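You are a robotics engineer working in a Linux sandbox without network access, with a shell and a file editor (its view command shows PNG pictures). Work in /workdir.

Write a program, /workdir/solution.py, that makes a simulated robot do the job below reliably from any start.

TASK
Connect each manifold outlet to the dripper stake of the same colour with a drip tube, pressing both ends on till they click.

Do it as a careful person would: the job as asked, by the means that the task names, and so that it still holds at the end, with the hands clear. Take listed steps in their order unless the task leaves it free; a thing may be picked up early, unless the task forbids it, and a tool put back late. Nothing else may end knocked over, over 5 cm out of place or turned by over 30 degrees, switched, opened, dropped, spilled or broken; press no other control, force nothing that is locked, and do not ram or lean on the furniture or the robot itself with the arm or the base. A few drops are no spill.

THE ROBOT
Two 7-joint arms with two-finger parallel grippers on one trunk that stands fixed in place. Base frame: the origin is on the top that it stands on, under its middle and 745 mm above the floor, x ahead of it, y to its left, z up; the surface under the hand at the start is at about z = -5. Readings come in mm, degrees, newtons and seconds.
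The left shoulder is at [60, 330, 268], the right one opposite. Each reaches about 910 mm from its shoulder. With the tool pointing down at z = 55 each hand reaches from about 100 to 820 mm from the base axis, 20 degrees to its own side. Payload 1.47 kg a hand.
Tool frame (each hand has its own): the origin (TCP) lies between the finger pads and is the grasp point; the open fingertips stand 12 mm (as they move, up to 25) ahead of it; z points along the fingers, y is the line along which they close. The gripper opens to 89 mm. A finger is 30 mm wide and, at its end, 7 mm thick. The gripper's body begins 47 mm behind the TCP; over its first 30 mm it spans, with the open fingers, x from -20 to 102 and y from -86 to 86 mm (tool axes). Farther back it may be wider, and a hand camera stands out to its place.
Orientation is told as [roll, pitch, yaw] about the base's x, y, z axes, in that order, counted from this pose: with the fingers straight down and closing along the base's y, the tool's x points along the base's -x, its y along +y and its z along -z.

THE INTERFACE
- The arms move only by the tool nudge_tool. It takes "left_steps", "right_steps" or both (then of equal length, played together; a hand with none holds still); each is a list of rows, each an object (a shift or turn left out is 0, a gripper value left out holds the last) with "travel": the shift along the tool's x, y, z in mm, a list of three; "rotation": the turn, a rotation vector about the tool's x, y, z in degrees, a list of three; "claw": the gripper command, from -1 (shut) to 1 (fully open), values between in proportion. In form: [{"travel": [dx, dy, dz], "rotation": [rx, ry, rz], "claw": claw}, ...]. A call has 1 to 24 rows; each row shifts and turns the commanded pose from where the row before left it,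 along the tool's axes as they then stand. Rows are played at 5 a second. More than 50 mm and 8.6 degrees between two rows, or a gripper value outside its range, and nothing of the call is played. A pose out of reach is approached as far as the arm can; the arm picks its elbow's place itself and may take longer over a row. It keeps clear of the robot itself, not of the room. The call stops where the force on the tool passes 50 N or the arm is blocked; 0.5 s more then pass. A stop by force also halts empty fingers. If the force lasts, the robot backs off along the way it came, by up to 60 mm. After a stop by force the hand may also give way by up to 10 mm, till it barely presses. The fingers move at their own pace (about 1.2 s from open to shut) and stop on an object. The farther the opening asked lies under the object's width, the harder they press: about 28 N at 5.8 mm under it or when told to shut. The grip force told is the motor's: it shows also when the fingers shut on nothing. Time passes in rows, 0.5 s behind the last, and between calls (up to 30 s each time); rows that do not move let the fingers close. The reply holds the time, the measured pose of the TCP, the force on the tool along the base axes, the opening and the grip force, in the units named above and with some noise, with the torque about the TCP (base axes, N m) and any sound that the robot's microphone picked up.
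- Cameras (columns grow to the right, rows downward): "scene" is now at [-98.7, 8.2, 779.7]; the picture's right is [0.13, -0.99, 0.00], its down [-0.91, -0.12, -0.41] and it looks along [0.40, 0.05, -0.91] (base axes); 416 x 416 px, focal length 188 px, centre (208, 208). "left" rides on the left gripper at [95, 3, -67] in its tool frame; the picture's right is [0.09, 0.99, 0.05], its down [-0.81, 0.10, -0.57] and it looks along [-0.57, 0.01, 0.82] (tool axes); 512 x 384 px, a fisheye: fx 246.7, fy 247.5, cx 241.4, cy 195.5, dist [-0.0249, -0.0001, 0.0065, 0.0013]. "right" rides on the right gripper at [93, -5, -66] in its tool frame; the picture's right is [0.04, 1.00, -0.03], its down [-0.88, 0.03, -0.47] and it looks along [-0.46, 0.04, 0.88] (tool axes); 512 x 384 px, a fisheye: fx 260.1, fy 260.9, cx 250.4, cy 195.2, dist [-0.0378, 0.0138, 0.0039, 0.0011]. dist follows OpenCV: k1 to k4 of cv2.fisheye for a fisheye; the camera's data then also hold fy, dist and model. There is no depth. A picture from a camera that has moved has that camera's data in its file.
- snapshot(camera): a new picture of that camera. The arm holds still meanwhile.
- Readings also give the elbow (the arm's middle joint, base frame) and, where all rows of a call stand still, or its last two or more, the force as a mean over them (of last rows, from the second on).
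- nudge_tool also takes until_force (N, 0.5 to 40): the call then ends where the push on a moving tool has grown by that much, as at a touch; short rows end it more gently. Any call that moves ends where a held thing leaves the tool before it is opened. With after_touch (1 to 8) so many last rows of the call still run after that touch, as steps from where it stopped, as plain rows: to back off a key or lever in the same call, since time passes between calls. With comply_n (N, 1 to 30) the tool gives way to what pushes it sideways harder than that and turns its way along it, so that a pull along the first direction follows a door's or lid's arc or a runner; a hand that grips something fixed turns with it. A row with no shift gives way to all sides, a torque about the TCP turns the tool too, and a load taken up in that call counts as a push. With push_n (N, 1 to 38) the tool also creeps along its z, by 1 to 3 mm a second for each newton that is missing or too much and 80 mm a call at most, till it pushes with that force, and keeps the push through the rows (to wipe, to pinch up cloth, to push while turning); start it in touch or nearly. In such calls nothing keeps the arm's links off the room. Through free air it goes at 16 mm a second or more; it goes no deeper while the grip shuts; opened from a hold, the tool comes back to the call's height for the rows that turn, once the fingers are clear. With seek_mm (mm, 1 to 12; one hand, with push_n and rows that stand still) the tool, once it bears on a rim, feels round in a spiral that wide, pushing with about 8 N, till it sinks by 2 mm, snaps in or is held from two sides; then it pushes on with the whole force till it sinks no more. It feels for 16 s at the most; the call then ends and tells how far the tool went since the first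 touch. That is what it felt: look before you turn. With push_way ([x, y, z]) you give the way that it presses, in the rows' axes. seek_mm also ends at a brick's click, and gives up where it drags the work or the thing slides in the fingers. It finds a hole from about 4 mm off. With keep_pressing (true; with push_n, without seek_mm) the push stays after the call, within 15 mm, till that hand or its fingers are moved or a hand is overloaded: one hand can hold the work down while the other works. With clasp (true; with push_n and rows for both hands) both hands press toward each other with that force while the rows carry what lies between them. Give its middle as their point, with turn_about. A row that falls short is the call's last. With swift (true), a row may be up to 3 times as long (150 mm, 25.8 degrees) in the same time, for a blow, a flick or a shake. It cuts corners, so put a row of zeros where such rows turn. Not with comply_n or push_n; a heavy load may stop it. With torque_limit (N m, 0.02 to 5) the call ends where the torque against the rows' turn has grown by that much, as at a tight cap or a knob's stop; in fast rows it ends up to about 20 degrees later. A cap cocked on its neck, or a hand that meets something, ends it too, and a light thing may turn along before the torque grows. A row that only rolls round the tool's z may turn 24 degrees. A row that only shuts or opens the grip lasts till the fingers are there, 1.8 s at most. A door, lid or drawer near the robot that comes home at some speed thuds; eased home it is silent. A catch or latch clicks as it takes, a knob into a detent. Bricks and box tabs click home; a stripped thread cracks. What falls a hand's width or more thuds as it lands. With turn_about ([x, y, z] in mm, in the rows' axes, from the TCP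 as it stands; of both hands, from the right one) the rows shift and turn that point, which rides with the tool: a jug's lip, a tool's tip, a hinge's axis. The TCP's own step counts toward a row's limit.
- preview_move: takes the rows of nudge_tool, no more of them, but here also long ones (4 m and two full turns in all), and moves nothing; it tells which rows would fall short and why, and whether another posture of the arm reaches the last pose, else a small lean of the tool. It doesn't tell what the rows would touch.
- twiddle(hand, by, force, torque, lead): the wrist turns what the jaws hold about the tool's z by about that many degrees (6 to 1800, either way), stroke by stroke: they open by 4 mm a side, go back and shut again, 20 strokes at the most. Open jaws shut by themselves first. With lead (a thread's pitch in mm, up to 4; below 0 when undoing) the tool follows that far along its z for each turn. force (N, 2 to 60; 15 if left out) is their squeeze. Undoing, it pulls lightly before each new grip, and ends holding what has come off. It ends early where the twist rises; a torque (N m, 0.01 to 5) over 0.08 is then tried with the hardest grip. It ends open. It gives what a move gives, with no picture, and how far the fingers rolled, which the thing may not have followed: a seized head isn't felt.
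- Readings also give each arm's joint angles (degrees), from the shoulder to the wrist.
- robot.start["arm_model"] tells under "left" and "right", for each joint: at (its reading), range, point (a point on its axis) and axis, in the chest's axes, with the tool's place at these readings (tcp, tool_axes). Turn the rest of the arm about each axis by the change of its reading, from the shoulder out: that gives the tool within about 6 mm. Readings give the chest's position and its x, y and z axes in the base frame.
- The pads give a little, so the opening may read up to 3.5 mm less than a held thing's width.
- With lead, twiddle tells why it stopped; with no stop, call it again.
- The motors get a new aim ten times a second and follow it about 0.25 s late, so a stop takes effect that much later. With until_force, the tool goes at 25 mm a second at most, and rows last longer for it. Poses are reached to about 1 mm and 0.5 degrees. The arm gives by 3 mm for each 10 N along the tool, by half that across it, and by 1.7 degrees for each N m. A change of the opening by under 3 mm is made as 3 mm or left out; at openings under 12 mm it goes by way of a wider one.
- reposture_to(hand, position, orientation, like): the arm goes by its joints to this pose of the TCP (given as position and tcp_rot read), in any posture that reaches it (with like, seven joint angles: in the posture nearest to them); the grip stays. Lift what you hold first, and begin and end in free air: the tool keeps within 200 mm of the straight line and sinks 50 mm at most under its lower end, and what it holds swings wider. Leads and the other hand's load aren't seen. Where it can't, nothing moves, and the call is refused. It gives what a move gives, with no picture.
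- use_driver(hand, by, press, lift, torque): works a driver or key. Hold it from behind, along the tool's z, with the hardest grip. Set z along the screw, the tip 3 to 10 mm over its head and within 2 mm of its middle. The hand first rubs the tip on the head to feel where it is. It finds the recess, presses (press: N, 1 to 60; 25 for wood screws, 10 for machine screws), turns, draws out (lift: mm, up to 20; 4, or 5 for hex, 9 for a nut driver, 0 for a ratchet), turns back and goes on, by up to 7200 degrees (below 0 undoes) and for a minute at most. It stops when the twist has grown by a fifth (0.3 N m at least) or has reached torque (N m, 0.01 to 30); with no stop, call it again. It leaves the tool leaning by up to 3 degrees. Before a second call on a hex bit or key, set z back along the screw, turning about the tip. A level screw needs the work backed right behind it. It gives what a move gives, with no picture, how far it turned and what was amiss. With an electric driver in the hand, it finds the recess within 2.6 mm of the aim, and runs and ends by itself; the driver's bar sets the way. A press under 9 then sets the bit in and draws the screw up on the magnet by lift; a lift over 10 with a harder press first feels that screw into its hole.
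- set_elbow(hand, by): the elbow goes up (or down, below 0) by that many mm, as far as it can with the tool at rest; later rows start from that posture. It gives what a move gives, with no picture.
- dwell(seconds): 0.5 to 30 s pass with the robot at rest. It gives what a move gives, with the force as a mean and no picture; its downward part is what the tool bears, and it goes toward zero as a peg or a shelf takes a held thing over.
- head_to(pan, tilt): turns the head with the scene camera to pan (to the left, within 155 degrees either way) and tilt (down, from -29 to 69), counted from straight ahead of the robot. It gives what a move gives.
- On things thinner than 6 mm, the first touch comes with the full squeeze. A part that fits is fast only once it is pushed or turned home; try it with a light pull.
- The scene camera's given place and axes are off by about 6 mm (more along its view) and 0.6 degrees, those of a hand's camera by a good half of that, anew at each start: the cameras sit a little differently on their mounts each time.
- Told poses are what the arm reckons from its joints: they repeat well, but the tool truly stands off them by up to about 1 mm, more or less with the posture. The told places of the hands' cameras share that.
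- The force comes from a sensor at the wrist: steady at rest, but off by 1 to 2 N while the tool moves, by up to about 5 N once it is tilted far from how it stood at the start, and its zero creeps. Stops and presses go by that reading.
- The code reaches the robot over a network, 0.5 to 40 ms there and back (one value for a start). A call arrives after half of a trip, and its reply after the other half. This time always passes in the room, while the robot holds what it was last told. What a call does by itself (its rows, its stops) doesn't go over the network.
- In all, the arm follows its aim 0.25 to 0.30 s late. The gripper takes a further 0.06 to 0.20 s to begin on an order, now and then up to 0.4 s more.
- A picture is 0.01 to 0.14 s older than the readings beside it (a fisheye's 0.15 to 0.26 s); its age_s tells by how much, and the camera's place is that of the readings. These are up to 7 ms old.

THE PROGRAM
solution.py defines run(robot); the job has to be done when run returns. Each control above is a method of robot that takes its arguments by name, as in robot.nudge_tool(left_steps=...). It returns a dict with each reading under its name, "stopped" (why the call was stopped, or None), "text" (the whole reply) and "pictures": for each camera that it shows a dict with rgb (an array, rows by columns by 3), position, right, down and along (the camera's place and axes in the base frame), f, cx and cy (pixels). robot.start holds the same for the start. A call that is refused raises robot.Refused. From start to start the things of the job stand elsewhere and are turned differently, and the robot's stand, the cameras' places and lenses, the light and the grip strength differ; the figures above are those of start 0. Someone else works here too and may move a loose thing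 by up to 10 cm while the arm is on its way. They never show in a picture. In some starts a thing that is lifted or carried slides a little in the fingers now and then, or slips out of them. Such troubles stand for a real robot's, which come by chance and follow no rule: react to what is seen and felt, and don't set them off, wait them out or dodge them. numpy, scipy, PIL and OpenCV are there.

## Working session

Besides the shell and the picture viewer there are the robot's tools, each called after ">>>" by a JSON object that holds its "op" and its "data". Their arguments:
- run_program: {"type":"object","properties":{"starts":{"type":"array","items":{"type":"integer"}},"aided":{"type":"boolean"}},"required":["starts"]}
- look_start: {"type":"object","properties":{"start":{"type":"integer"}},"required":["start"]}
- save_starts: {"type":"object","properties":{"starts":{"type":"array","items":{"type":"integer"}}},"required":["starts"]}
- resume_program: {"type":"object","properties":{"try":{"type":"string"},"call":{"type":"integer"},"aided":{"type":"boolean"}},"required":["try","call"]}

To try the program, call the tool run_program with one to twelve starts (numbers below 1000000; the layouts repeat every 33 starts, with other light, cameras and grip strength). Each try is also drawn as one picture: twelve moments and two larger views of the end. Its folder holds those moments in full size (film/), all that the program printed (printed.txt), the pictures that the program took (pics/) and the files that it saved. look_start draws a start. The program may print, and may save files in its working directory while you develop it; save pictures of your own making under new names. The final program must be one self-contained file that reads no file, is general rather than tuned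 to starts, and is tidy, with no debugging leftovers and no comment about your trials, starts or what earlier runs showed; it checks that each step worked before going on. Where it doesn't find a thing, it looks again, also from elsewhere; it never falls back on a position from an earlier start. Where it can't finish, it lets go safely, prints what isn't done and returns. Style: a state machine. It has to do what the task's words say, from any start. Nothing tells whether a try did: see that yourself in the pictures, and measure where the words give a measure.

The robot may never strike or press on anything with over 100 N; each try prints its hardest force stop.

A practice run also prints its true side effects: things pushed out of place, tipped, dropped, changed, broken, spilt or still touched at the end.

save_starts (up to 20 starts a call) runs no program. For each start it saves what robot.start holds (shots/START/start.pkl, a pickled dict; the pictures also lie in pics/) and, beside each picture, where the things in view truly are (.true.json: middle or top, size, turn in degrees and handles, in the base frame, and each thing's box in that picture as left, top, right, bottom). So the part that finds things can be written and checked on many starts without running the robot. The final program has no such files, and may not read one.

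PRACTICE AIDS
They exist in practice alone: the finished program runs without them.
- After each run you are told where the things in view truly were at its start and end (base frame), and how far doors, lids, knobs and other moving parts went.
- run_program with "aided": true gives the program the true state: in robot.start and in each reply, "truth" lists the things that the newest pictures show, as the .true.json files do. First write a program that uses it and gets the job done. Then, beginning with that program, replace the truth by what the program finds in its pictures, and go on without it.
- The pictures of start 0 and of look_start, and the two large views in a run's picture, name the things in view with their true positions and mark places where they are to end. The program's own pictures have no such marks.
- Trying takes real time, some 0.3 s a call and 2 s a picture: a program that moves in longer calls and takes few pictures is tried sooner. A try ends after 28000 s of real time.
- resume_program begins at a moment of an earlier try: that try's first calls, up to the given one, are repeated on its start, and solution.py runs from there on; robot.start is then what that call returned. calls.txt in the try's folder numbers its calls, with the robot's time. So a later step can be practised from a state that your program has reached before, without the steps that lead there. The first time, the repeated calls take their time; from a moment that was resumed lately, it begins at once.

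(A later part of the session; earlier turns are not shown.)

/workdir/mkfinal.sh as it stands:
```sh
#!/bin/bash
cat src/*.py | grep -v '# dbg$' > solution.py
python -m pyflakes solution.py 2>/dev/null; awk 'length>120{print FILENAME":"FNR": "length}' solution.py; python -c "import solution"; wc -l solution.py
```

>>> {"op": "run_program", "data": {"starts": [340,341,356,358,351,346,347,335,338,361,343,333], "aided": true}}

```text
start 340: the program ran to its end; ended at 1213 s after 1247 calls; force stops 0; side effects: none; picture: runs/046_start340/film.png
truly, at the start (base frame, mm): drip tube middle [169.0, 11.0, -5.0]; tube connector middle [122.0, -73.0, 0.0], turned -13.0 degrees; tube connector middle [216.0, -71.0, 0.0], turned -170.0 degrees; drip tube middle [237.0, 151.0, -5.0]; tube connector middle [229.0, 55.0, 0.0], turned 11.0 degrees; tube connector middle [310.0, 95.0, 0.0], turned -149.0 degrees; drip tube middle [444.0, 67.0, -5.0]; tube connector middle [444.0, -30.0, 0.0], turned 19.0 degrees; tube connector middle [533.0, 26.0, 0.0], turned -131.0 degrees; drip tube middle [103.0, -586.0, -5.0]; tube connector middle [91.0, -492.0, 0.0], turned 171.0 degrees; tube connector middle [177.0, -526.0, 0.0], turned -38.0 degrees; drip tube middle [318.0, -641.0, -5.0]; tube connector middle [310.0, -556.0, 0.0], turned 125.0 degrees; tube connector middle [354.0, -561.0, 0.0], turned -5.0 degrees; white daisy plant middle [633.0, 259.0, 151.0], turned -1.0 degrees
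truly, at the end (base frame, mm): drip tube middle [257.0, -155.0, 159.0]; tube connector middle [211.0, -161.0, 65.0], turned -98.0 degrees; tube connector middle [329.0, -187.0, 106.0], turned -61.0 degrees; drip tube middle [256.0, -378.0, 145.0]; tube connector middle [327.0, -412.0, 106.0], turned 129.0 degrees; tube connector middle [210.0, -312.0, 65.0], turned -179.0 degrees; drip tube middle [255.0, -351.0, 163.0]; tube connector middle [209.0, -362.0, 65.0], turned -10.0 degrees; tube connector middle [327.0, -338.0, 106.0], turned -40.0 degrees; drip tube middle [264.0, -185.0, 149.0]; tube connector middle [330.0, -113.0, 106.0], turned 90.0 degrees; tube connector middle [210.0, -262.0, 65.0], turned -34.0 degrees; drip tube middle [269.0, -229.0, 162.0]; tube connector middle [328.0, -262.0, 106.0], turned 70.0 degrees; tube connector middle [212.0, -211.0, 65.0], turned -35.0 degrees; white daisy plant middle [633.0, 259.0, 151.0], turned -1.0 degrees
689 press: the connector did not click on
742 # swerve
1083 press: the connector did not click on
1125 take: the hanging connector is out of reach
1247 Each outlet is connected to its stake.
calls 1247 real 2589 cpu 55

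start 341: the program ran to its end; ended at 930 s after 861 calls; force stops 0; side effects: none; picture: runs/046_start341/film.png
truly, at the start (base frame, mm): drip tube middle [122.0, 522.0, -3.0]; tube connector middle [121.0, 434.0, 1.0], turned 29.0 degrees; tube connector middle [163.0, 445.0, 1.0], turned 177.0 degrees; drip tube middle [305.0, 583.0, -3.0]; tube connector middle [301.0, 498.0, 1.0], turned 27.0 degrees; tube connector middle [352.0, 506.0, 1.0], turned -168.0 degrees; drip tube middle [552.0, 434.0, -3.0]; tube connector middle [604.0, 365.0, 1.0], turned -155.0 degrees; tube connector middle [624.0, 387.0, 1.0], turned 54.0 degrees; drip tube middle [139.0, -101.0, -3.0]; tube connector middle [140.0, -8.0, 1.0], turned 160.0 degrees; tube connector middle [217.0, -54.0, 1.0], turned -55.0 degrees; drip tube middle [314.0, -117.0, -3.0]; tube connector middle [330.0, -25.0, 1.0], turned -1.0 degrees; tube connector middle [398.0, -89.0, 1.0], turned -68.0 degrees
truly, at the end (base frame, mm): drip tube middle [275.0, 117.0, 160.0]; tube connector middle [338.0, 66.0, 107.0], turned 71.0 degrees; tube connector middle [230.0, 177.0, 65.0], turned 124.0 degrees; drip tube middle [286.0, 230.0, 158.0]; tube connector middle [353.0, 215.0, 107.0], turned 75.0 degrees; tube connector middle [240.0, 276.0, 66.0], turned 158.0 degrees; drip tube middle [299.0, 285.0, 154.0]; tube connector middle [368.0, 364.0, 107.0], turned 91.0 degrees; tube connector middle [235.0, 227.0, 65.0], turned 143.0 degrees; drip tube middle [275.0, 108.0, 157.0]; tube connector middle [226.0, 127.0, 66.0], turned -43.0 degrees; tube connector middle [345.0, 140.0, 107.0], turned -117.0 degrees; drip tube middle [286.0, 309.0, 163.0]; tube connector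 middle [245.0, 326.0, 66.0], turned -152.0 degrees; tube connector middle [360.0, 290.0, 107.0], turned -151.0 degrees; lobelia plant middle [599.0, -344.0, 112.0], turned -6.0 degrees
861 Each outlet is connected to its stake.
calls 861 real 1649 cpu 34

start 356: the program ran to its end; ended at 1097 s after 1053 calls; force stops 0; side effects: none; picture: runs/046_start356/film.png
truly, at the start (base frame, mm): drip tube middle [134.0, 179.0, 2.0]; tube connector middle [147.0, 96.0, 7.0], turned -157.0 degrees; tube connector middle [168.0, 98.0, 7.0], turned 17.0 degrees; drip tube middle [190.0, 151.0, 6.0]; tube connector middle [240.0, 65.0, 7.0], turned 39.0 degrees; tube connector middle [284.0, 156.0, 7.0], turned 74.0 degrees; drip tube middle [455.0, 165.0, 2.0]; tube connector middle [470.0, 72.0, 7.0], turned 25.0 degrees; tube connector middle [525.0, 110.0, 7.0], turned 36.0 degrees; drip tube middle [419.0, -473.0, 4.0]; tube connector middle [328.0, -474.0, 7.0], turned 72.0 degrees; tube connector middle [369.0, -389.0, 8.0], turned 4.0 degrees; drip tube middle [451.0, -439.0, 2.0]; tube connector middle [514.0, -381.0, 7.0], turned 88.0 degrees; tube connector middle [531.0, -408.0, 7.0], turned 116.0 degrees
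truly, at the end (base frame, mm): drip tube middle [260.0, -62.0, 169.0]; tube connector middle [215.0, -81.0, 73.0], turned -165.0 degrees; tube connector middle [335.0, -77.0, 115.0], turned -102.0 degrees; drip tube middle [316.0, -241.0, 167.0]; tube connector middle [251.0, -227.0, 73.0], turned -138.0 degrees; tube connector middle [389.0, -295.0, 115.0], turned -62.0 degrees; drip tube middle [307.0, -245.0, 174.0]; tube connector middle [263.0, -275.0, 73.0], turned -7.0 degrees; tube connector middle [372.0, -222.0, 115.0], turned -35.0 degrees; drip tube middle [285.0, -142.0, 173.0]; tube connector middle [228.0, -129.0, 73.0], turned -92.0 degrees; tube connector middle [354.0, -150.0, 115.0], turned -70.0 degrees; drip tube middle [271.0, -92.0, 162.0]; tube connector middle [318.0, -4.0, 115.0], turned 114.0 degrees; tube connector middle [239.0, -178.0, 73.0], turned 65.0 degrees; white daisy plant middle [519.0, 431.0, 158.0], turned 14.0 degrees
646 # parted left [158.1  94.8   8.9] 0.0
682 # parted left [158.8  94.3   8.9] 18.0
752 # swerve
1053 Each outlet is connected to its stake.
calls 1053 real 2013 cpu 42

start 358: the program ran to its end; ended at 1057 s after 983 calls; force stops 0; side effects: none; picture: runs/046_start358/film.png
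truly, at the start (base frame, mm): drip tube middle [41.0, 189.0, 0.0]; tube connector middle [64.0, 110.0, 4.0], turned -133.0 degrees; tube connector middle [95.0, 119.0, 4.0], turned -159.0 degrees; drip tube middle [276.0, 306.0, 0.0]; tube connector middle [241.0, 224.0, 4.0], turned -164.0 degrees; tube connector middle [308.0, 222.0, 4.0], turned 169.0 degrees; drip tube middle [476.0, 192.0, 0.0]; tube connector middle [383.0, 156.0, 4.0], turned -52.0 degrees; tube connector middle [486.0, 91.0, 4.0], turned 170.0 degrees; drip tube middle [164.0, -523.0, 0.0]; tube connector middle [150.0, -437.0, 4.0], turned -157.0 degrees; tube connector middle [200.0, -448.0, 4.0], turned 170.0 degrees; drip tube middle [509.0, -389.0, 0.0]; tube connector middle [414.0, -396.0, 4.0], turned -106.0 degrees; tube connector middle [469.0, -293.0, 4.0], turned 34.0 degrees; white daisy plant middle [586.0, 428.0, 155.0], turned 3.0 degrees
truly, at the end (base frame, mm): drip tube middle [243.0, -44.0, 157.0]; tube connector middle [306.0, 37.0, 110.0], turned 59.0 degrees; tube connector middle [197.0, -119.0, 69.0], turned 25.0 degrees; drip tube middle [248.0, -202.0, 168.0]; tube connector middle [202.0, -219.0, 69.0], turned -67.0 degrees; tube connector middle [318.0, -187.0, 110.0], turned -31.0 degrees; drip tube middle [250.0, -74.0, 166.0]; tube connector middle [194.0, -69.0, 69.0], turned -98.0 degrees; tube connector middle [314.0, -112.0, 110.0], turned -60.0 degrees; drip tube middle [244.0, -227.0, 159.0]; tube connector middle [200.0, -169.0, 69.0], turned -69.0 degrees; tube connector middle [323.0, -262.0, 110.0], turned -87.0 degrees; drip tube middle [232.0, -30.0, 164.0]; tube connector middle [191.0, -19.0, 69.0], turned -65.0 degrees; tube connector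 middle [310.0, -37.0, 110.0], turned -67.0 degrees; white daisy plant middle [586.0, 428.0, 155.0], turned 3.0 degrees
580 take: the left hand has lost its connector
601 take: the hanging connector is not where it was seen
797 find_tube: no loose tube is to be had
983 Each outlet is connected to its stake.
calls 983 real 1825 cpu 40

start 351: the program ran to its end; ended at 913 s after 929 calls; force stops 0; side effects: none; picture: runs/046_start351/film.png
truly, at the start (base frame, mm): drip tube middle [149.0, 165.0, -2.0]; tube connector middle [224.0, 133.0, 1.0], turned 54.0 degrees; tube connector middle [178.0, 84.0, 0.0], turned 22.0 degrees; drip tube middle [306.0, 130.0, -4.0]; tube connector middle [314.0, 43.0, 0.0], turned 25.0 degrees; tube connector middle [355.0, 58.0, 0.0], turned -162.0 degrees; drip tube middle [341.0, 119.0, 3.0]; tube connector middle [425.0, 59.0, 1.0], turned 49.0 degrees; tube connector middle [420.0, 155.0, 1.0], turned 81.0 degrees; drip tube middle [-10.0, -557.0, -4.0]; tube connector middle [43.0, -486.0, 0.0], turned -50.0 degrees; tube connector middle [77.0, -532.0, 0.0], turned -58.0 degrees; drip tube middle [325.0, -535.0, -4.0]; tube connector middle [303.0, -436.0, 0.0], turned 169.0 degrees; tube connector middle [407.0, -483.0, 0.0], turned -27.0 degrees
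truly, at the end (base frame, mm): drip tube middle [286.0, -99.0, 163.0]; tube connector middle [359.0, -126.0, 107.0], turned 86.0 degrees; tube connector middle [245.0, -90.0, 66.0], turned 56.0 degrees; drip tube middle [294.0, -120.0, 155.0]; tube connector middle [234.0, -189.0, 66.0], turned -118.0 degrees; tube connector middle [367.0, -52.0, 107.0], turned -66.0 degrees; drip tube middle [301.0, -148.0, 161.0]; tube connector middle [239.0, -140.0, 66.0], turned -111.0 degrees; tube connector middle [351.0, -201.0, 107.0], turned -67.0 degrees; drip tube middle [279.0, -286.0, 161.0]; tube connector middle [229.0, -239.0, 66.0], turned -159.0 degrees; tube connector middle [337.0, -350.0, 107.0], turned -80.0 degrees; drip tube middle [270.0, -282.0, 164.0]; tube connector middle [224.0, -289.0, 66.0], turned 179.0 degrees; tube connector middle [344.0, -276.0, 107.0], turned -127.0 degrees; lobelia plant middle [597.0, -761.0, 112.0], turned -6.0 degrees
929 Each outlet is connected to its stake.
calls 929 real 1766 cpu 36

start 346: the program ran to its end; ended at 916 s after 871 calls; force stops 0; side effects: none; picture: runs/046_start346/film.png
truly, at the start (base frame, mm): drip tube middle [246.0, 183.0, 3.0]; tube connector middle [194.0, 103.0, 8.0], turned -19.0 degrees; tube connector middle [276.0, 95.0, 8.0], turned 180.0 degrees; drip tube middle [422.0, 196.0, 3.0]; tube connector middle [345.0, 156.0, 8.0], turned -27.0 degrees; tube connector middle [405.0, 99.0, 8.0], turned 148.0 degrees; drip tube middle [512.0, 93.0, 3.0]; tube connector middle [516.0, 4.0, 8.0], turned 23.0 degrees; tube connector middle [574.0, 25.0, 8.0], turned -153.0 degrees; drip tube middle [133.0, -507.0, 3.0]; tube connector middle [121.0, -416.0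, 8.0], turned 171.0 degrees; tube connector middle [170.0, -431.0, 8.0], turned -177.0 degrees; drip tube middle [280.0, -492.0, 3.0]; tube connector middle [246.0, -415.0, 8.0], turned 9.0 degrees; tube connector middle [274.0, -405.0, 8.0], turned -165.0 degrees
truly, at the end (base frame, mm): drip tube middle [282.0, -55.0, 171.0]; tube connector middle [352.0, -83.0, 116.0], turned 93.0 degrees; tube connector middle [238.0, -46.0, 74.0], turned 106.0 degrees; drip tube middle [268.0, -247.0, 170.0]; tube connector middle [338.0, -232.0, 116.0], turned 84.0 degrees; tube connector middle [218.0, -245.0, 74.0], turned 26.0 degrees; drip tube middle [288.0, -110.0, 172.0]; tube connector middle [233.0, -96.0, 74.0], turned -118.0 degrees; tube connector middle [345.0, -157.0, 116.0], turned -71.0 degrees; drip tube middle [266.0, -246.0, 170.0]; tube connector middle [223.0, -196.0, 74.0], turned -148.0 degrees; tube connector middle [330.0, -307.0, 116.0], turned -116.0 degrees; drip tube middle [287.0, -75.0, 163.0]; tube connector middle [360.0, -8.0, 116.0], turned 103.0 degrees; tube connector middle [228.0, -146.0, 74.0], turned 68.0 degrees; lobelia plant middle [591.0, -717.0, 119.0], turned -6.0 degrees
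871 Each outlet is connected to its stake.
calls 871 real 1603 cpu 31

start 347: the program ran to its end; ended at 1017 s after 958 calls; force stops 0; side effects: none; picture: runs/046_start347/film.png
truly, at the start (base frame, mm): drip tube middle [112.0, 199.0, 4.0]; tube connector middle [130.0, 107.0, 8.0], turned 29.0 degrees; tube connector middle [191.0, 154.0, 8.0], turned -149.0 degrees; drip tube middle [316.0, 174.0, 4.0]; tube connector middle [235.0, 124.0, 8.0], turned -31.0 degrees; tube connector middle [319.0, 78.0, 8.0], turned 157.0 degrees; drip tube middle [551.0, 109.0, 4.0]; tube connector middle [503.0, 32.0, 8.0], turned -14.0 degrees; tube connector middle [548.0, 27.0, 8.0], turned -34.0 degrees; drip tube middle [316.0, -479.0, 4.0]; tube connector middle [292.0, -399.0, 8.0], turned 4.0 degrees; tube connector middle [318.0, -392.0, 8.0], turned -180.0 degrees; drip tube middle [544.0, -429.0, 4.0]; tube connector middle [522.0, -341.0, 8.0], turned 175.0 degrees; tube connector middle [579.0, -349.0, 8.0], turned 2.0 degrees
truly, at the end (base frame, mm): drip tube middle [290.0, -252.0, 169.0]; tube connector middle [244.0, -257.0, 73.0], turned 7.0 degrees; tube connector middle [360.0, -225.0, 114.0], turned -30.0 degrees; drip tube middle [275.0, -63.0, 169.0]; tube connector middle [351.0, -75.0, 114.0], turned 94.0 degrees; tube connector middle [232.0, -58.0, 73.0], turned 85.0 degrees; drip tube middle [290.0, -120.0, 171.0]; tube connector middle [235.0, -108.0, 73.0], turned -74.0 degrees; tube connector middle [355.0, -150.0, 114.0], turned -78.0 degrees; drip tube middle [285.0, -83.0, 160.0]; tube connector middle [238.0, -157.0, 73.0], turned -138.0 degrees; tube connector middle [346.0, -1.0, 114.0], turned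 -90.0 degrees; drip tube middle [296.0, -247.0, 168.0]; tube connector middle [241.0, -207.0, 73.0], turned -156.0 degrees; tube connector middle [364.0, -300.0, 114.0], turned -160.0 degrees; white daisy plant middle [623.0, 391.0, 159.0], turned 3.0 degrees
286 take: the hanging connector is out of reach
468 # swerve
775 # parted right [ 304.4 -394.1    7.4] -18.0
958 Each outlet is connected to its stake.
calls 958 real 1770 cpu 49

start 335: the program ran to its end; ended at 1025 s after 926 calls; force stops 0; side effects: none; picture: runs/046_start335/film.png
truly, at the start (base frame, mm): drip tube middle [230.0, 257.0, 5.0]; tube connector middle [130.0, 251.0, 5.0], turned -88.0 degrees; tube connector middle [200.0, 162.0, 5.0], turned 154.0 degrees; drip tube middle [257.0, 281.0, 1.0]; tube connector middle [299.0, 216.0, 5.0], turned 35.0 degrees; tube connector middle [322.0, 218.0, 5.0], turned 46.0 degrees; drip tube middle [598.0, 180.0, 3.0]; tube connector middle [571.0, 100.0, 5.0], turned 164.0 degrees; tube connector middle [540.0, 125.0, 6.0], turned 155.0 degrees; drip tube middle [255.0, -396.0, 1.0]; tube connector middle [244.0, -307.0, 5.0], turned 170.0 degrees; tube connector middle [291.0, -318.0, 5.0], turned -5.0 degrees; drip tube middle [419.0, -371.0, 1.0]; tube connector middle [336.0, -357.0, 5.0], turned -132.0 degrees; tube connector middle [390.0, -269.0, 5.0], turned 19.0 degrees; white daisy plant middle [652.0, 502.0, 156.0], turned 2.0 degrees
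truly, at the end (base frame, mm): drip tube middle [293.0, 72.0, 167.0]; tube connector middle [247.0, 65.0, 70.0], turned -103.0 degrees; tube connector middle [366.0, 44.0, 112.0], turned -63.0 degrees; drip tube middle [303.0, -136.0, 166.0]; tube connector middle [372.0, -181.0, 112.0], turned 96.0 degrees; tube connector middle [252.0, -85.0, 70.0], turned 115.0 degrees; drip tube middle [302.0, -14.0, 167.0]; tube connector middle [368.0, -31.0, 112.0], turned 113.0 degrees; tube connector middle [249.0, 15.0, 70.0], turned -176.0 degrees; drip tube middle [300.0, -125.0, 168.0]; tube connector middle [370.0, -106.0, 112.0], turned 83.0 degrees; tube connector middle [253.0, -135.0, 70.0], turned 86.0 degrees; drip tube middle [303.0, 35.0, 159.0]; tube connector middle [250.0, -35.0, 71.0], turned -133.0 degrees; tube connector middle [363.0, 119.0, 112.0], turned -102.0 degrees; white daisy plant middle [652.0, 502.0, 156.0], turned 2.0 degrees
221 take: the hanging connector is out of reach
241 take: the hanging connector is out of reach
555 take: the left hand has lost its connector
749 # parted left [314.3 209.9   4.7] 0.0
926 Each outlet is connected to its stake.
calls 926 real 1696 cpu 44

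start 338: the program ran to its end; ended at 1105 s after 1032 calls; force stops 0; side effects: none; picture: runs/046_start338/film.png
truly, at the start (base frame, mm): drip tube middle [191.0, 461.0, -5.0]; tube connector middle [184.0, 373.0, 0.0], turned 110.0 degrees; tube connector middle [228.0, 381.0, 0.0], turned -177.0 degrees; drip tube middle [281.0, 395.0, -5.0]; tube connector middle [272.0, 307.0, 0.0], turned 108.0 degrees; tube connector middle [316.0, 314.0, 0.0], turned -179.0 degrees; drip tube middle [570.0, 286.0, -5.0]; tube connector middle [485.0, 241.0, 0.0], turned -47.0 degrees; tube connector middle [564.0, 190.0, 0.0], turned 160.0 degrees; drip tube middle [81.0, -200.0, -5.0]; tube connector middle [9.0, -127.0, 0.0], turned -151.0 degrees; tube connector middle [132.0, -112.0, 0.0], turned -13.0 degrees; drip tube middle [227.0, -302.0, -5.0]; tube connector middle [211.0, -200.0, 0.0], turned 170.0 degrees; tube connector middle [327.0, -268.0, 0.0], turned -55.0 degrees; white daisy plant middle [716.0, 496.0, 150.0], turned -12.0 degrees
truly, at the end (base frame, mm): drip tube middle [265.0, 164.0, 162.0]; tube connector middle [220.0, 167.0, 66.0], turned -86.0 degrees; tube connector middle [330.0, 119.0, 108.0], turned -75.0 degrees; drip tube middle [263.0, 101.0, 163.0]; tube connector middle [209.0, 119.0, 66.0], turned -85.0 degrees; tube connector middle [314.0, 45.0, 108.0], turned -78.0 degrees; drip tube middle [227.0, -23.0, 166.0]; tube connector middle [178.0, -28.0, 66.0], turned -85.0 degrees; tube connector middle [299.0, -29.0, 108.0], turned -71.0 degrees; drip tube middle [266.0, 133.0, 154.0]; tube connector middle [345.0, 192.0, 108.0], turned 60.0 degrees; tube connector middle [199.0, 70.0, 66.0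], turned 37.0 degrees; drip tube middle [229.0, -35.0, 161.0]; tube connector middle [188.0, 21.0, 66.0], turned -91.0 degrees; tube connector middle [283.0, -101.0, 108.0], turned -83.0 degrees; lobelia plant middle [499.0, -537.0, 111.0], turned -12.0 degrees
785 # laid right 2.8 -18 [-197.3  229.7   31.7] 18
834 # parted right [ 482.8 -288.9    0.5] 0.0
1032 Each outlet is connected to its stake.
calls 1032 real 1834 cpu 33

start 361: the program ran to its end; ended at 997 s after 950 calls; force stops 0; side effects: none; picture: runs/046_start361/film.png
truly, at the start (base frame, mm): drip tube middle [102.0, 160.0, -6.0]; tube connector middle [70.0, 63.0, -1.0], turned -1.0 degrees; tube connector middle [185.0, 103.0, -1.0], turned -145.0 degrees; drip tube middle [323.0, 350.0, -6.0]; tube connector middle [274.0, 276.0, -1.0], turned 48.0 degrees; tube connector middle [316.0, 262.0, -1.0], turned 139.0 degrees; drip tube middle [460.0, 274.0, -6.0]; tube connector middle [500.0, 192.0, -1.0], turned 54.0 degrees; tube connector middle [538.0, 234.0, -1.0], turned -147.0 degrees; drip tube middle [298.0, -328.0, -6.0]; tube connector middle [216.0, -288.0, -1.0], turned -135.0 degrees; tube connector middle [262.0, -248.0, -1.0], turned 47.0 degrees; drip tube middle [597.0, -162.0, -6.0]; tube connector middle [539.0, -91.0, -1.0], turned 59.0 degrees
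truly, at the end (base frame, mm): drip tube middle [291.0, 47.0, 155.0]; tube connector middle [347.0, 131.0, 107.0], turned 56.0 degrees; tube connector middle [244.0, -30.0, 65.0], turned 40.0 degrees; drip tube middle [281.0, 83.0, 161.0]; tube connector middle [234.0, 70.0, 65.0], turned -113.0 degrees; tube connector middle [354.0, 57.0, 106.0], turned -59.0 degrees; drip tube middle [294.0, 26.0, 157.0]; tube connector middle [239.0, 20.0, 65.0], turned -85.0 degrees; tube connector middle [361.0, -18.0, 106.0], turned -55.0 degrees; drip tube middle [301.0, -132.0, 160.0]; tube connector middle [254.0, -129.0, 65.0], turned -81.0 degrees; tube connector middle [369.0, -93.0, 106.0], turned -109.0 degrees; drip tube middle [302.0, -132.0, 160.0]; tube connector middle [249.0, -79.0, 65.0], turned -84.0 degrees; tube connector middle [376.0, -167.0, 107.0], turned -110.0 degrees; white daisy plant middle [608.0, 533.0, 149.0], turned 6.0 degrees
773 # laid left 2.8 18 [166.2 230.1  30.6] 18
798 # parted left [569.8 113.6   0.2] -18.0
950 Each outlet is connected to its stake.
calls 950 real 1628 cpu 31

start 343: the program ran to its end; ended at 915 s after 835 calls; force stops 0; side effects: none; picture: runs/046_start343/film.png
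truly, at the start (base frame, mm): drip tube middle [208.0, 452.0, -2.0]; tube connector middle [148.0, 379.0, 2.0], turned -12.0 degrees; tube connector middle [235.0, 361.0, 2.0], turned 172.0 degrees; drip tube middle [354.0, 433.0, 2.0]; tube connector middle [352.0, 351.0, 3.0], turned -148.0 degrees; tube connector middle [372.0, 354.0, 2.0], turned -164.0 degrees; drip tube middle [434.0, 421.0, -2.0]; tube connector middle [459.0, 338.0, 2.0], turned 95.0 degrees; tube connector middle [496.0, 359.0, 2.0], turned -152.0 degrees; drip tube middle [202.0, -220.0, -2.0]; tube connector middle [207.0, -131.0, 2.0], turned 150.0 degrees; tube connector middle [256.0, -151.0, 2.0], turned 152.0 degrees; drip tube middle [354.0, -253.0, -2.0]; tube connector middle [326.0, -161.0, 2.0], turned 8.0 degrees; tube connector middle [418.0, -185.0, 2.0], turned -25.0 degrees
truly, at the end (base frame, mm): drip tube middle [293.0, 208.0, 162.0]; tube connector middle [249.0, 213.0, 66.0], turned -32.0 degrees; tube connector middle [362.0, 172.0, 107.0], turned -68.0 degrees; drip tube middle [269.0, 0.0, 160.0]; tube connector middle [333.0, -50.0, 107.0], turned 88.0 degrees; tube connector middle [229.0, 64.0, 66.0], turned 112.0 degrees; drip tube middle [295.0, 181.0, 155.0]; tube connector middle [235.0, 114.0, 66.0], turned -85.0 degrees; tube connector middle [372.0, 247.0, 107.0], turned -72.0 degrees; drip tube middle [288.0, 125.0, 164.0]; tube connector middle [243.0, 163.0, 66.0], turned -71.0 degrees; tube connector middle [353.0, 98.0, 107.0], turned -121.0 degrees; drip tube middle [267.0, 4.0, 161.0]; tube connector middle [223.0, 15.0, 66.0], turned -106.0 degrees; tube connector middle [343.0, 24.0, 107.0], turned -123.0 degrees; lobelia plant middle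 [581.0, -469.0, 114.0], turned -8.0 degrees
652 # parted left [362.9 345.5   2. ] 0.0
835 Each outlet is connected to its stake.
calls 835 real 1544 cpu 31

start 333: the program ran to its end; ended at 950 s after 892 calls; force stops 0; side effects: none; picture: runs/046_start333/film.png
truly, at the start (base frame, mm): drip tube middle [149.0, 207.0, -1.0]; tube connector middle [77.0, 155.0, 4.0], turned -25.0 degrees; tube connector middle [140.0, 112.0, 4.0], turned 152.0 degrees; drip tube middle [232.0, 253.0, -1.0]; tube connector middle [205.0, 159.0, 4.0], turned -16.0 degrees; tube connector middle [281.0, 182.0, 4.0], turned -168.0 degrees; drip tube middle [380.0, 278.0, -1.0]; tube connector middle [357.0, 188.0, 4.0], turned 1.0 degrees; tube connector middle [420.0, 199.0, 4.0], turned 9.0 degrees; drip tube middle [180.0, -486.0, -1.0]; tube connector middle [152.0, -395.0, 4.0], turned -179.0 degrees; tube connector middle [228.0, -410.0, 4.0], turned -10.0 degrees; drip tube middle [340.0, -465.0, -1.0]; tube connector middle [349.0, -371.0, 4.0], turned 172.0 degrees; tube connector middle [421.0, -421.0, 4.0], turned -47.0 degrees
truly, at the end (base frame, mm): drip tube middle [259.0, -189.0, 165.0]; tube connector middle [325.0, -240.0, 111.0], turned 79.0 degrees; tube connector middle [211.0, -136.0, 69.0], turned 88.0 degrees; drip tube middle [262.0, -134.0, 136.0]; tube connector middle [209.0, -186.0, 69.0], turned -132.0 degrees; tube connector middle [328.0, -165.0, 111.0], turned -66.0 degrees; drip tube middle [271.0, -46.0, 167.0]; tube connector middle [216.0, -36.0, 69.0], turned -89.0 degrees; tube connector middle [331.0, -90.0, 111.0], turned -68.0 degrees; drip tube middle [268.0, -12.0, 157.0]; tube connector middle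 [337.0, 60.0, 110.0], turned 104.0 degrees; tube connector middle [213.0, -86.0, 69.0], turned 70.0 degrees; drip tube middle [264.0, 22.0, 163.0]; tube connector middle [334.0, -15.0, 111.0], turned 102.0 degrees; tube connector middle [217.0, 14.0, 69.0], turned 66.0 degrees; lobelia plant middle [611.0, -633.0, 115.0], turned -2.0 degrees
892 Each outlet is connected to its stake.
calls 892 real 1625 cpu 33
```

```bash
cd /workdir && cp -r src src_v10 && grep -B8 -A6 'did not click' runs/046_start340/trace.txt | cut -c1-900; ls runs/046_start333/film
```

```text
639 hang r MO [-3.1 -2.3 10.1] [  4.8 -46.7 -88.3] [0.58] err[ 1.5 -0.1  3.4] dtilt 0
643     refit 0.3 err[ 1.2 -1.   0.8] dtilt 0
649      held 16.0 n,y,m[1.3 0.2 0.9] tilt 29/28
654 over right 130 1.0 n,y,m[2.7 0.6 1.7] tilt 0/3
662 seat right 0 16.7 13.7 [0.1 0.2] 4  0/13.7/0 0/13.6/0 0/13.6/0 0/13.6/0 0/13.7/0
670 seat right 3 8.8 6.8 [-1.  -1.7] 4  7/7.6/1 7/7.5/1 11/6.8/3 8/6.8/3 12/6.8/4
676 seat right 0 11.1 11.1 [-0.3  0.2] 2  13/11.0/1 8/11.1/0 11/11.1/0
689 press right 23/11.0/1 30/10.7/2 28/8.3/1 25/4.1/1 22/0.5/1 21/-4.1/1  15/-4.0/-1 10/-3.9/-1 4/-3.8/-1 0/-3.3/-2 0/-3.0/-2 0/-1.9/-2 0/-1.0/-2
689 press: the connector did not click on
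706 hang l MS [ 38.4 -37.    1.2] [ 66.9   6.7 -74. ] [0.26] err[ 0.6 -1.6  2. ] dtilt 2
706   no take -91 False
706   no take -71 False
706   no take -111 False
710     refit 0.24 err[ 0.3 -2.4  2. ] dtilt 3
718      held 16.0 n,y,m[-0.9  0.3  1.8] tilt 43/40
--
1036     refit 0.28 err[0.4 0.  1.7] dtilt -3
1043      held 16.0 n,y,m[-15.9  -0.1   2. ] tilt 17/24
1056 hang r MO [1.5 5.9 8.9] [  4.2 -43.5 -90. ] [0.49] err[1.6 0.4 3.3] dtilt -1
1060     refit 0.46 err[ 1.7 -0.5  2.1] dtilt -1
1066      held 16.0 n,y,m[0.5 0.1 2.2] tilt 26/26
1071 over right 130 -2.0 n,y,m[-15.1   1.1   2. ] tilt 0/5
1076 seat right 0 3.9 3.6 [ 0.2 -1. ] 2  11/3.6/-0 10/3.6/-1
1083 press right 21/3.6/0 27/3.5/3 34/1.2/5 32/-0.7/8 31/-3.3/11 35/-4.1/13  28/-4.2/14
1083 press: the connector did not click on
1100 hang l MS [ 51.4 -31.1  -7.6] [ 44.9  13.6 -88.3] [0.35] err[-0.5 -0.8  1.7] dtilt 1
1104     refit 0.25 err[-0.7  0.3  0.5] dtilt 1
1110      held 16.0 n,y,m[ 0.7 -0.3  0.5] tilt 28/27
1123 hang r MO [-36.3 -13.9  -6.5] [ 20.5 -67.7 -70.7] [0.38] err[ 0.2 -0.8  0.2] dtilt 3
1123   no take 89 False
1123   no take 69 False
00_0s.png
01_37s.png
02_75s.png
03_114s.png
04_165s.png
05_228s.png
06_319s.png
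07_440s.png
08_602s.png
09_703s.png
10_824s.png
11_950s.png
```

View /workdir/runs/046_start333/film.png

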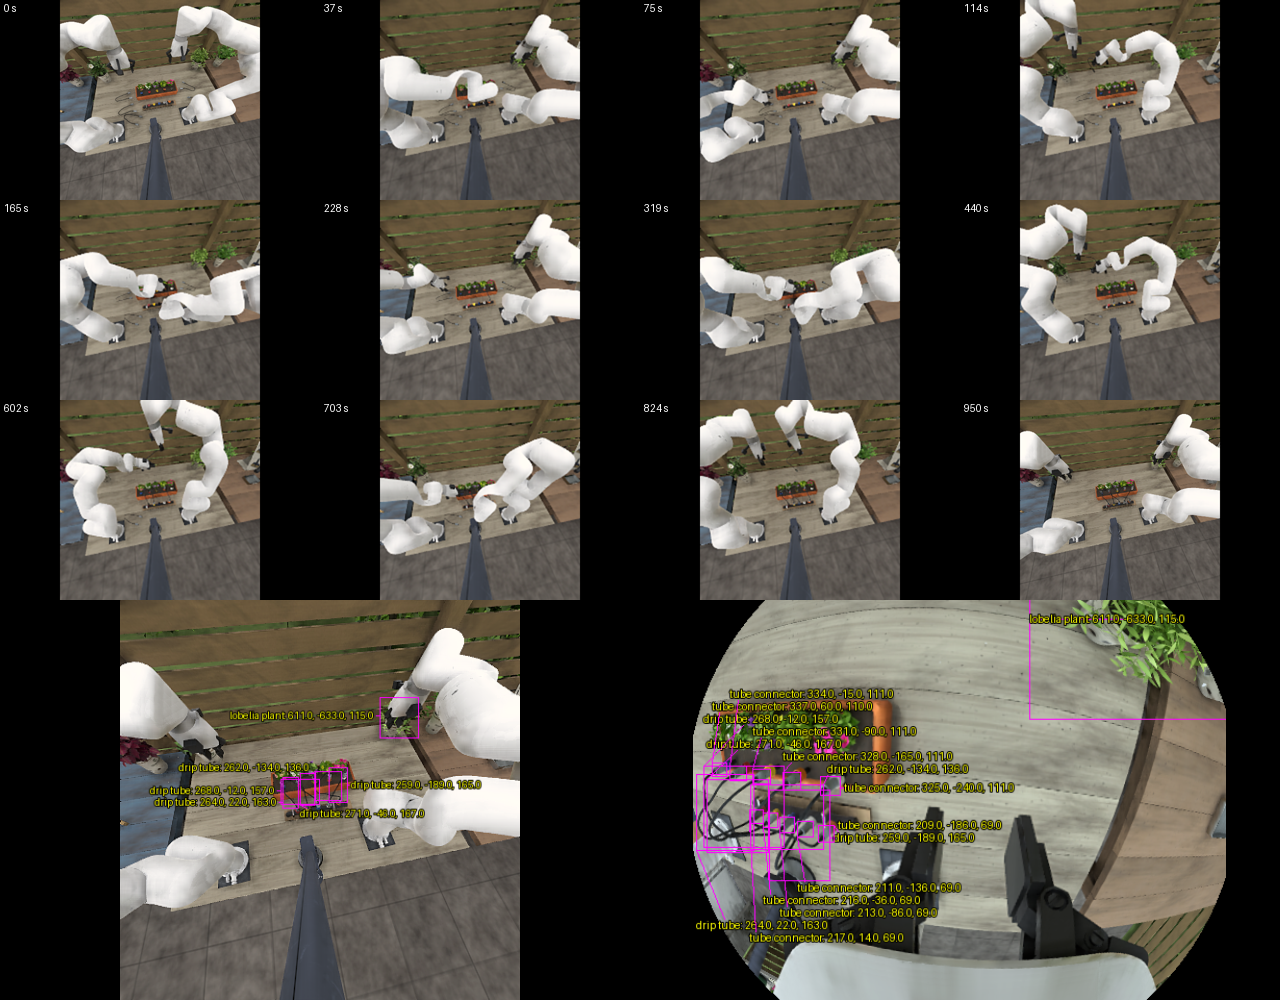

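```bash
cd /workdir && ./mkfinal.sh && grep -n 'print(\|dbg\|TRACE\|truth\|open(\|note(' solution.py; sed -n 115,395p solution.py
```

```text
1681 solution.py
1077:                print(f"{state.__name__}: {trouble}")
1675:            print(f"Not done: stake {stake + 1} from the left is not connected to its outlet.")
1677:            print("Each outlet is connected to its stake.")


# ---------------------------------------------------------------- pictures

class View:
    """A hand camera's picture. `mounting` is how that camera sits off its told place."""

    def __init__(self, picture, mounting, tool, opening):
        self.rgb = cv2.GaussianBlur(np.asarray(picture["rgb"], np.float32), (0, 0), 0.6)
        self.rgb *= 195.0 / max(np.percentile(self.rgb.mean(axis=-1), 95), 1.0)       # evens out the exposure
        self.told_p = np.array(picture["position"], float)
        self.told_R = np.column_stack([picture["right"], picture["down"], picture["along"]])
        self.focal = np.array([picture["f"], picture["fy"]])
        self.centre = np.array([picture["cx"], picture["cy"]])
        self.lens = np.r_[picture["dist"][::-1], 1.0]
        self.mounting, self.tool, self.opening = mounting, tool, opening
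        self.remount()

    def remount(self):
        self.p = self.told_p + self.told_R @ self.mounting[:3]
        self.R = self.told_R @ turn(self.mounting[3:])

    def project(self, points):
        q = (points - self.p) @ self.R
        off_axis = np.arctan2(norm(q[..., :2]), q[..., 2])
        bent = off_axis * np.polyval(self.lens, np.minimum(off_axis, 1.3) ** 2)
        return unit(q[..., :2]) * bent[..., None] * self.focal + self.centre

    def rays(self, pixels):
        m = (pixels - self.centre) / self.focal
        off_axis = bent = norm(m)[..., None]
        for _ in range(8):
            off_axis = bent / np.polyval(self.lens, off_axis ** 2)
        return np.concatenate([unit(m) * np.sin(off_axis), np.cos(off_axis)], axis=-1) @ self.R.T

    def pixels_per_mm(self, point):
        return self.focal[0] / norm(point - self.p)

    def shows(self, points):
        """Whether the points lie in the picture and not behind the camera's own gripper."""
        pixels = self.project(points)
        size = np.array(self.rgb.shape[1::-1])
        shown = np.all((pixels > 2) & (pixels < size - 3), axis=-1)
        shown &= norm(pixels - self.centre) < 0.5 * size[0]
        eye, q = (self.p - self.tool.p) @ self.tool.R, (points - self.tool.p) @ self.tool.R
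        for x in (17.0, 0.0, -17.0):
            share = (eye[0] - x) / np.maximum(eye[0] - q[..., 0], 1e-6)
            cut = eye + share[..., None] * (q - eye)
            out, z = np.abs(cut[..., 1]) - self.opening / 2, cut[..., 2]
            finger = (z < FINGERTIP + 3) & (out > -3) & (out < 18)
            linkage = (z < -10) & (out > -8) & (out < 60)
            shown &= ~((share < 1) & (finger | linkage | (z < -48)))
        return shown

    def at(self, image, points):
        return sample(image, self.project(points))


def sample(image, pixels):
    """Bilinear values of an image at an array of (column, row) places."""
    flat = np.asarray(pixels, np.float32).reshape(-1, 2)
    padded = np.vstack([flat, np.zeros((1024 - len(flat) % 1024, 2), np.float32)])
    values = cv2.remap(image, padded.reshape(-1, 1024, 2), None, cv2.INTER_LINEAR)
    return values.reshape(len(padded), -1)[:len(flat)].reshape(np.shape(pixels)[:-1] + image.shape[2:])


def ramp(value, low, high):
    return np.clip((value - low) / (high - low), 0.0, 1.0)


def chroma(rgb):
    return (rgb + 4.0) / (rgb + 4.0).sum(axis=-1, keepdims=True)


def level_grid(centre, half, pitch, z):
    ticks = np.arange(-half, half + 0.1, pitch)
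    x, y = np.meshgrid(centre[0] + ticks, centre[1] + ticks)
    return np.stack([x, y, np.full_like(x, z)], axis=-1)


Outline = namedtuple("Outline", "radial axial pixels normals")


def cylinder_outline(view, centre, axis, radius, half):
    """Points on a cylinder's outline, as offsets from its middle and as pixels with normals."""
    to_eye = view.p - centre
    facing = to_eye - (to_eye @ axis) * axis
    grazing = np.arccos(min(1.0, radius / max(norm(facing), 1e-6)))
    around = np.radians(np.arange(-172.5, 180.0, 15.0))
    spots = []
    for end in (-1, 1):
        face_shown = end * (to_eye @ axis) > half
        spots += [(phi, end) for phi in around if (abs(phi) > grazing) == face_shown]
    if 2 * half * norm(facing) / norm(to_eye) * view.pixels_per_mm(centre) > 4:
        spots += list(product((-grazing, grazing), np.linspace(-0.8, 0.8, round(half * 0.7))))
    phi, axial = np.array(spots).T
    radial = np.outer(np.cos(phi), unit(facing)) + np.outer(np.sin(phi), np.cross(axis, unit(facing)))
    points = centre + radius * radial + half * np.outer(axial, axis)
    tangents = np.where(np.abs(axial)[:, None] == 1, np.cross(axis, radial), axis)
    pixels = view.project(points)
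    normals = unit((view.project(points + 0.1 * tangents) - pixels)[:, ::-1] * [1, -1])
    normals *= np.sign(np.sum(normals * (pixels - view.project(centre)), axis=1))[:, None]
    return Outline(radial, axial, pixels, normals)


def snap_to_edges(view, outline, reach, likeness):
    """Shifts outline points along their normals to where the object's colour ends."""
    offsets = np.arange(-reach - 2.5, reach + 2.6, 0.5)
    colours = sample(view.rgb, outline.pixels[:, None] + offsets[:, None] * outline.normals[:, None])
    like = likeness(colours)
    step = norm(colours[:, 6:-2] - colours[:, 2:-6])
    score = np.sqrt(step) * like[:, :-8] * (1.0 - 0.8 * like[:, 8:])
    best = 1 + np.argmax((score * np.exp(-0.3 * (offsets[4:-4] / reach) ** 2))[:, 1:-1], axis=1)
    each = np.arange(len(best))
    for _ in range(3):
        uphill = np.argmax([step[each, best + i] for i in (-1, 0, 1)], axis=0) - 1
        best = np.clip(best + uphill, 1, step.shape[1] - 2)
    before, peak, after = (step[each, best + i] for i in (-1, 0, 1))
    shift = offsets[4:-4][best] + 0.25 * (after - before) / np.maximum(2 * peak - before - after, 1e-3)
    good = (peak >= np.maximum(before, after)) & (peak > 7) & (score[each, best] > 0.7)
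    pixels = outline.pixels + shift[:, None] * outline.normals
    return Outline(outline.radial[good], outline.axial[good], pixels[good], outline.normals[good])


def edge_errors(view, edges, centre, axis, radius, half):
    points = centre + radius * edges.radial + half * np.outer(edges.axial, axis)
    return np.sum((view.project(points) - edges.pixels) * edges.normals, axis=1)


# ---------------------------------------------------------------- outlets and stakes

PAIRS = 5
COLLAR_RADIUS, COLLAR_HALF = 12.0, 6.0
OUTLET_HEIGHT, STAKE_HEIGHT = 54.0, 95.0        # collar tops over the bench, roughly
BARB = 12.0                                     # stands on each collar
STRIP = 230.0                                   # from the stakes to the bare strip behind the planter


def disc_rows(view, height, pitches):
    """Rows of evenly spaced, plainly coloured discs at a height, as (score, places), best first."""
    grid = level_grid(view.tool.p, 400.0, 2.0, height)
    lab = cv2.cvtColor(view.at(view.rgb, grid) / 255.0, cv2.COLOR_RGB2Lab) * np.float32([0.8, 1, 1])

    def ring(radius):
        steps = np.round(toward(np.arange(0.0, 360.0, 30.0))[:, :2] * radius / 2.0).astype(int)
        return np.array([np.roll(lab, step, axis=(0, 1)) for step in steps])

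    inner = ring(8.0)
    colour = np.median(inner, axis=0)
    disc = ramp(norm(inner - colour), 30, 12).mean(0) * ramp(norm(ring(18.0) - colour), 12, 28).mean(0) ** 2
    disc = cv2.GaussianBlur(disc * ramp(norm(colour), 35, 50) * view.shows(grid), (0, 0), 0.8)
    nearby = ndimage.maximum_filter(disc, 5)
    peaks = np.argwhere((disc == ndimage.maximum_filter(disc, 9)) & (disc > 0.15))
    rows = []
    for first, last in combinations(sorted(peaks, key=lambda peak: -peak[0]), 2):
        if pitches[0] < 2.0 * norm(last - first) / (PAIRS - 1) < pitches[1]:
            cells = tuple(np.round(np.linspace(first, last, PAIRS)).astype(int).T)
            rows.append((np.sqrt(nearby[cells]).mean(), grid[cells]))
    return sorted(rows, key=lambda row: -row[0])[:8]


def find_ports(view):
    """Rough tops of the outlets, then of the stakes, each row from left to right; or None."""
    found, best = None, 0.55
    for (score_a, outlets), (score_b, stakes) in product(disc_rows(view, OUTLET_HEIGHT - 6, (41, 59)),
                                                         disc_rows(view, STAKE_HEIGHT - 6, (62, 88))):
        parallel = angle_between(outlets[0] - outlets[-1], stakes[0] - stakes[-1]) < 15
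        apart = (stakes - outlets).mean(axis=0)[:2]
        facing = abs(heading(stakes[0] - stakes[-1]) - 90) < 45 and abs(heading(apart)) < 45
        if parallel and facing and 90 < norm(apart) < 160 and score_a * score_b > best ** 2:
            found, best = np.vstack([outlets, stakes]), np.sqrt(score_a * score_b)
    return found


def collar_colour(view, top):
    return np.median(view.at(view.rgb, top + 8.0 * toward(np.arange(0.0, 360.0, 15.0))), axis=0)


def collar_edges(view, top, colour, radius, half, reach):
    def likeness(rgb):
        return ramp(norm(chroma(rgb) - chroma(colour)), 0.2, 0.08) * ramp(norm(rgb) / norm(colour), 0.3, 0.5)

    return snap_to_edges(view, cylinder_outline(view, top - half * UP, UP, radius, half), reach, likeness)


def unevenness(tops):
    return np.diff(tops.reshape(2, PAIRS, 3), 2, axis=1)


def adjust_ports(views, tops, colours):
    """Fits the collars and the cameras' mountings to all views; returns tops and scatter (px)."""
    sizes = np.array([[COLLAR_RADIUS, COLLAR_HALF]] * 2)
    start = np.r_[np.zeros(12), sizes.ravel(), tops.ravel()]
    spread = np.r_[np.tile([3.0] * 3 + [0.4] * 3, 2), [1.0] * 4, [30.0] * tops.size]

    def unpack(x):
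        for hand, mounting in zip(HANDS, x[:12].reshape(2, 6)):
            for view in views[hand]:
                view.mounting[:] = mounting
                view.remount()
        return x[16:].reshape(-1, 3), np.repeat(x[12:16].reshape(2, 2), PAIRS, axis=0)

    def errors(x, sightings):
        places, size = unpack(x)
        parts = [(x - start) / spread, 3.0 * unevenness(places).ravel()]
        for view, port, edges in sightings:
            radius, half = size[port, :1], size[port, 1:]
            parts.append(edge_errors(view, edges, places[port] - half * UP, UP, radius, half))
        return np.concatenate(parts)

    x = start
    for reach in (9.0, 6.0, 4.0, 2.5, 2.0):
        places, size = unpack(x)
        sightings = []
        for hand in HANDS:
            for view in views[hand]:
                shown = np.flatnonzero(view.shows(places))
                seen = [collar_edges(view, places[i], colours[hand][i], *size[i], reach) for i in shown]
                if seen:
                    port = np.repeat(shown, [len(edges.axial) for edges in seen])
                    sightings.append((view, port, Outline(*map(np.concatenate, zip(*seen)))))
        fit = least_squares(errors, x, args=(sightings,), loss="soft_l1", f_scale=reach / 5, max_nfev=12)
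        x = fit.x
    return unpack(x)[0], float(np.median(np.abs(fit.fun[len(x):])))


def pair_by_colour(colours):
    """For each stake the outlet of its colour, and the worst mismatch among the pairs."""
    shades = [chroma(np.array(seen)) for seen in colours.values()]
    cost = np.mean([norm(shade[PAIRS:, None] - shade[None, :PAIRS]) for shade in shades], axis=0)
    stakes, outlets = linear_sum_assignment(cost)
    return outlets, cost[stakes, outlets].max()


class Bench:
    """The fixed things. u runs leftward along the stakes, v from them towards the plants."""

    # Middle and half size in u and v, and height: planter, flowers, stakes, the manifold's
    # board and pipe, the room that fitted tubes take, the plants in the corners, the fence.
    BOXES = np.array([(0, 42, 212, 70, 62), (0, 65, 185, 38, 125), (0, 0, 162, 13, 135),
                      (0, -117, 170, 30, 14), (0, -117, 148, 20, 50), (0, -60, 115, 70, 130),
                      (527, 301, 90, 90, 295), (-531, 301, 90, 90, 235), (0, 440, 700, 50, 300)])

    def __init__(self, tops):
        self.outlets, self.stakes = tops[:PAIRS], tops[PAIRS:]
        self.z = self.outlets[:, 2].mean() - OUTLET_HEIGHT
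        self.origin = at_height(self.stakes.mean(axis=0), self.z)
        self.yaw = heading(self.stakes[0] - self.stakes[-1]) - 90.0
        self.u, self.v = toward(self.yaw + 90.0), toward(self.yaw)
        self.axes = np.array([self.u, self.v, UP])
        self.ahead = np.clip(-self.origin[1], -100.0, 100.0)        # a u that both arms reach well

    def point(self, u, v, height):
        return self.origin + np.array([u, v, height]) @ self.axes

    def local(self, points):
        return (points - self.origin) @ self.axes.T

    def clearance(self, points):
        """Distance of the points from the things on the bench and from the robot's feet."""
        q = self.local(points)[..., None, :]
        beside = np.abs(q[..., :2] - self.BOXES[:, :2]) - self.BOXES[:, 2:4]
        out = np.concatenate([beside, q[..., 2:] - self.BOXES[:, 4:]], axis=-1)
        boxes = norm(np.maximum(out, 0.0)) + np.minimum(out.max(axis=-1), 0.0)
        feet = norm(points[..., None, :2] - FEET[:, :2]) - FEET[:, 2]
        return np.minimum(boxes.min(axis=-1), feet.min(axis=-1))

    def in_sight(self, view, points):
        """Whether points on the bench top are in the picture with nothing fixed before them."""
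        slant = (view.p - points) / (view.p[2] - points[..., 2:])
        free = np.all(np.abs(self.local(points)[..., :2]) < (630, 390), axis=-1) & view.shows(points)
        for rise, margin in ((0.0, 0.0), (45.0, -6.0), (105.0, -6.0)):
            free &= self.clearance(points + rise * slant) > margin
        for top in np.vstack([self.outlets, self.stakes]):
            free &= norm(np.cross(unit(slant), top + 18.0 * UP - view.p)) > 22.0
        return free


# ---------------------------------------------------------------- connectors

BODY_RADIUS, BODY_HALF = 8.2, 14.5              # the grey part; a black boot joins it to the tube
```

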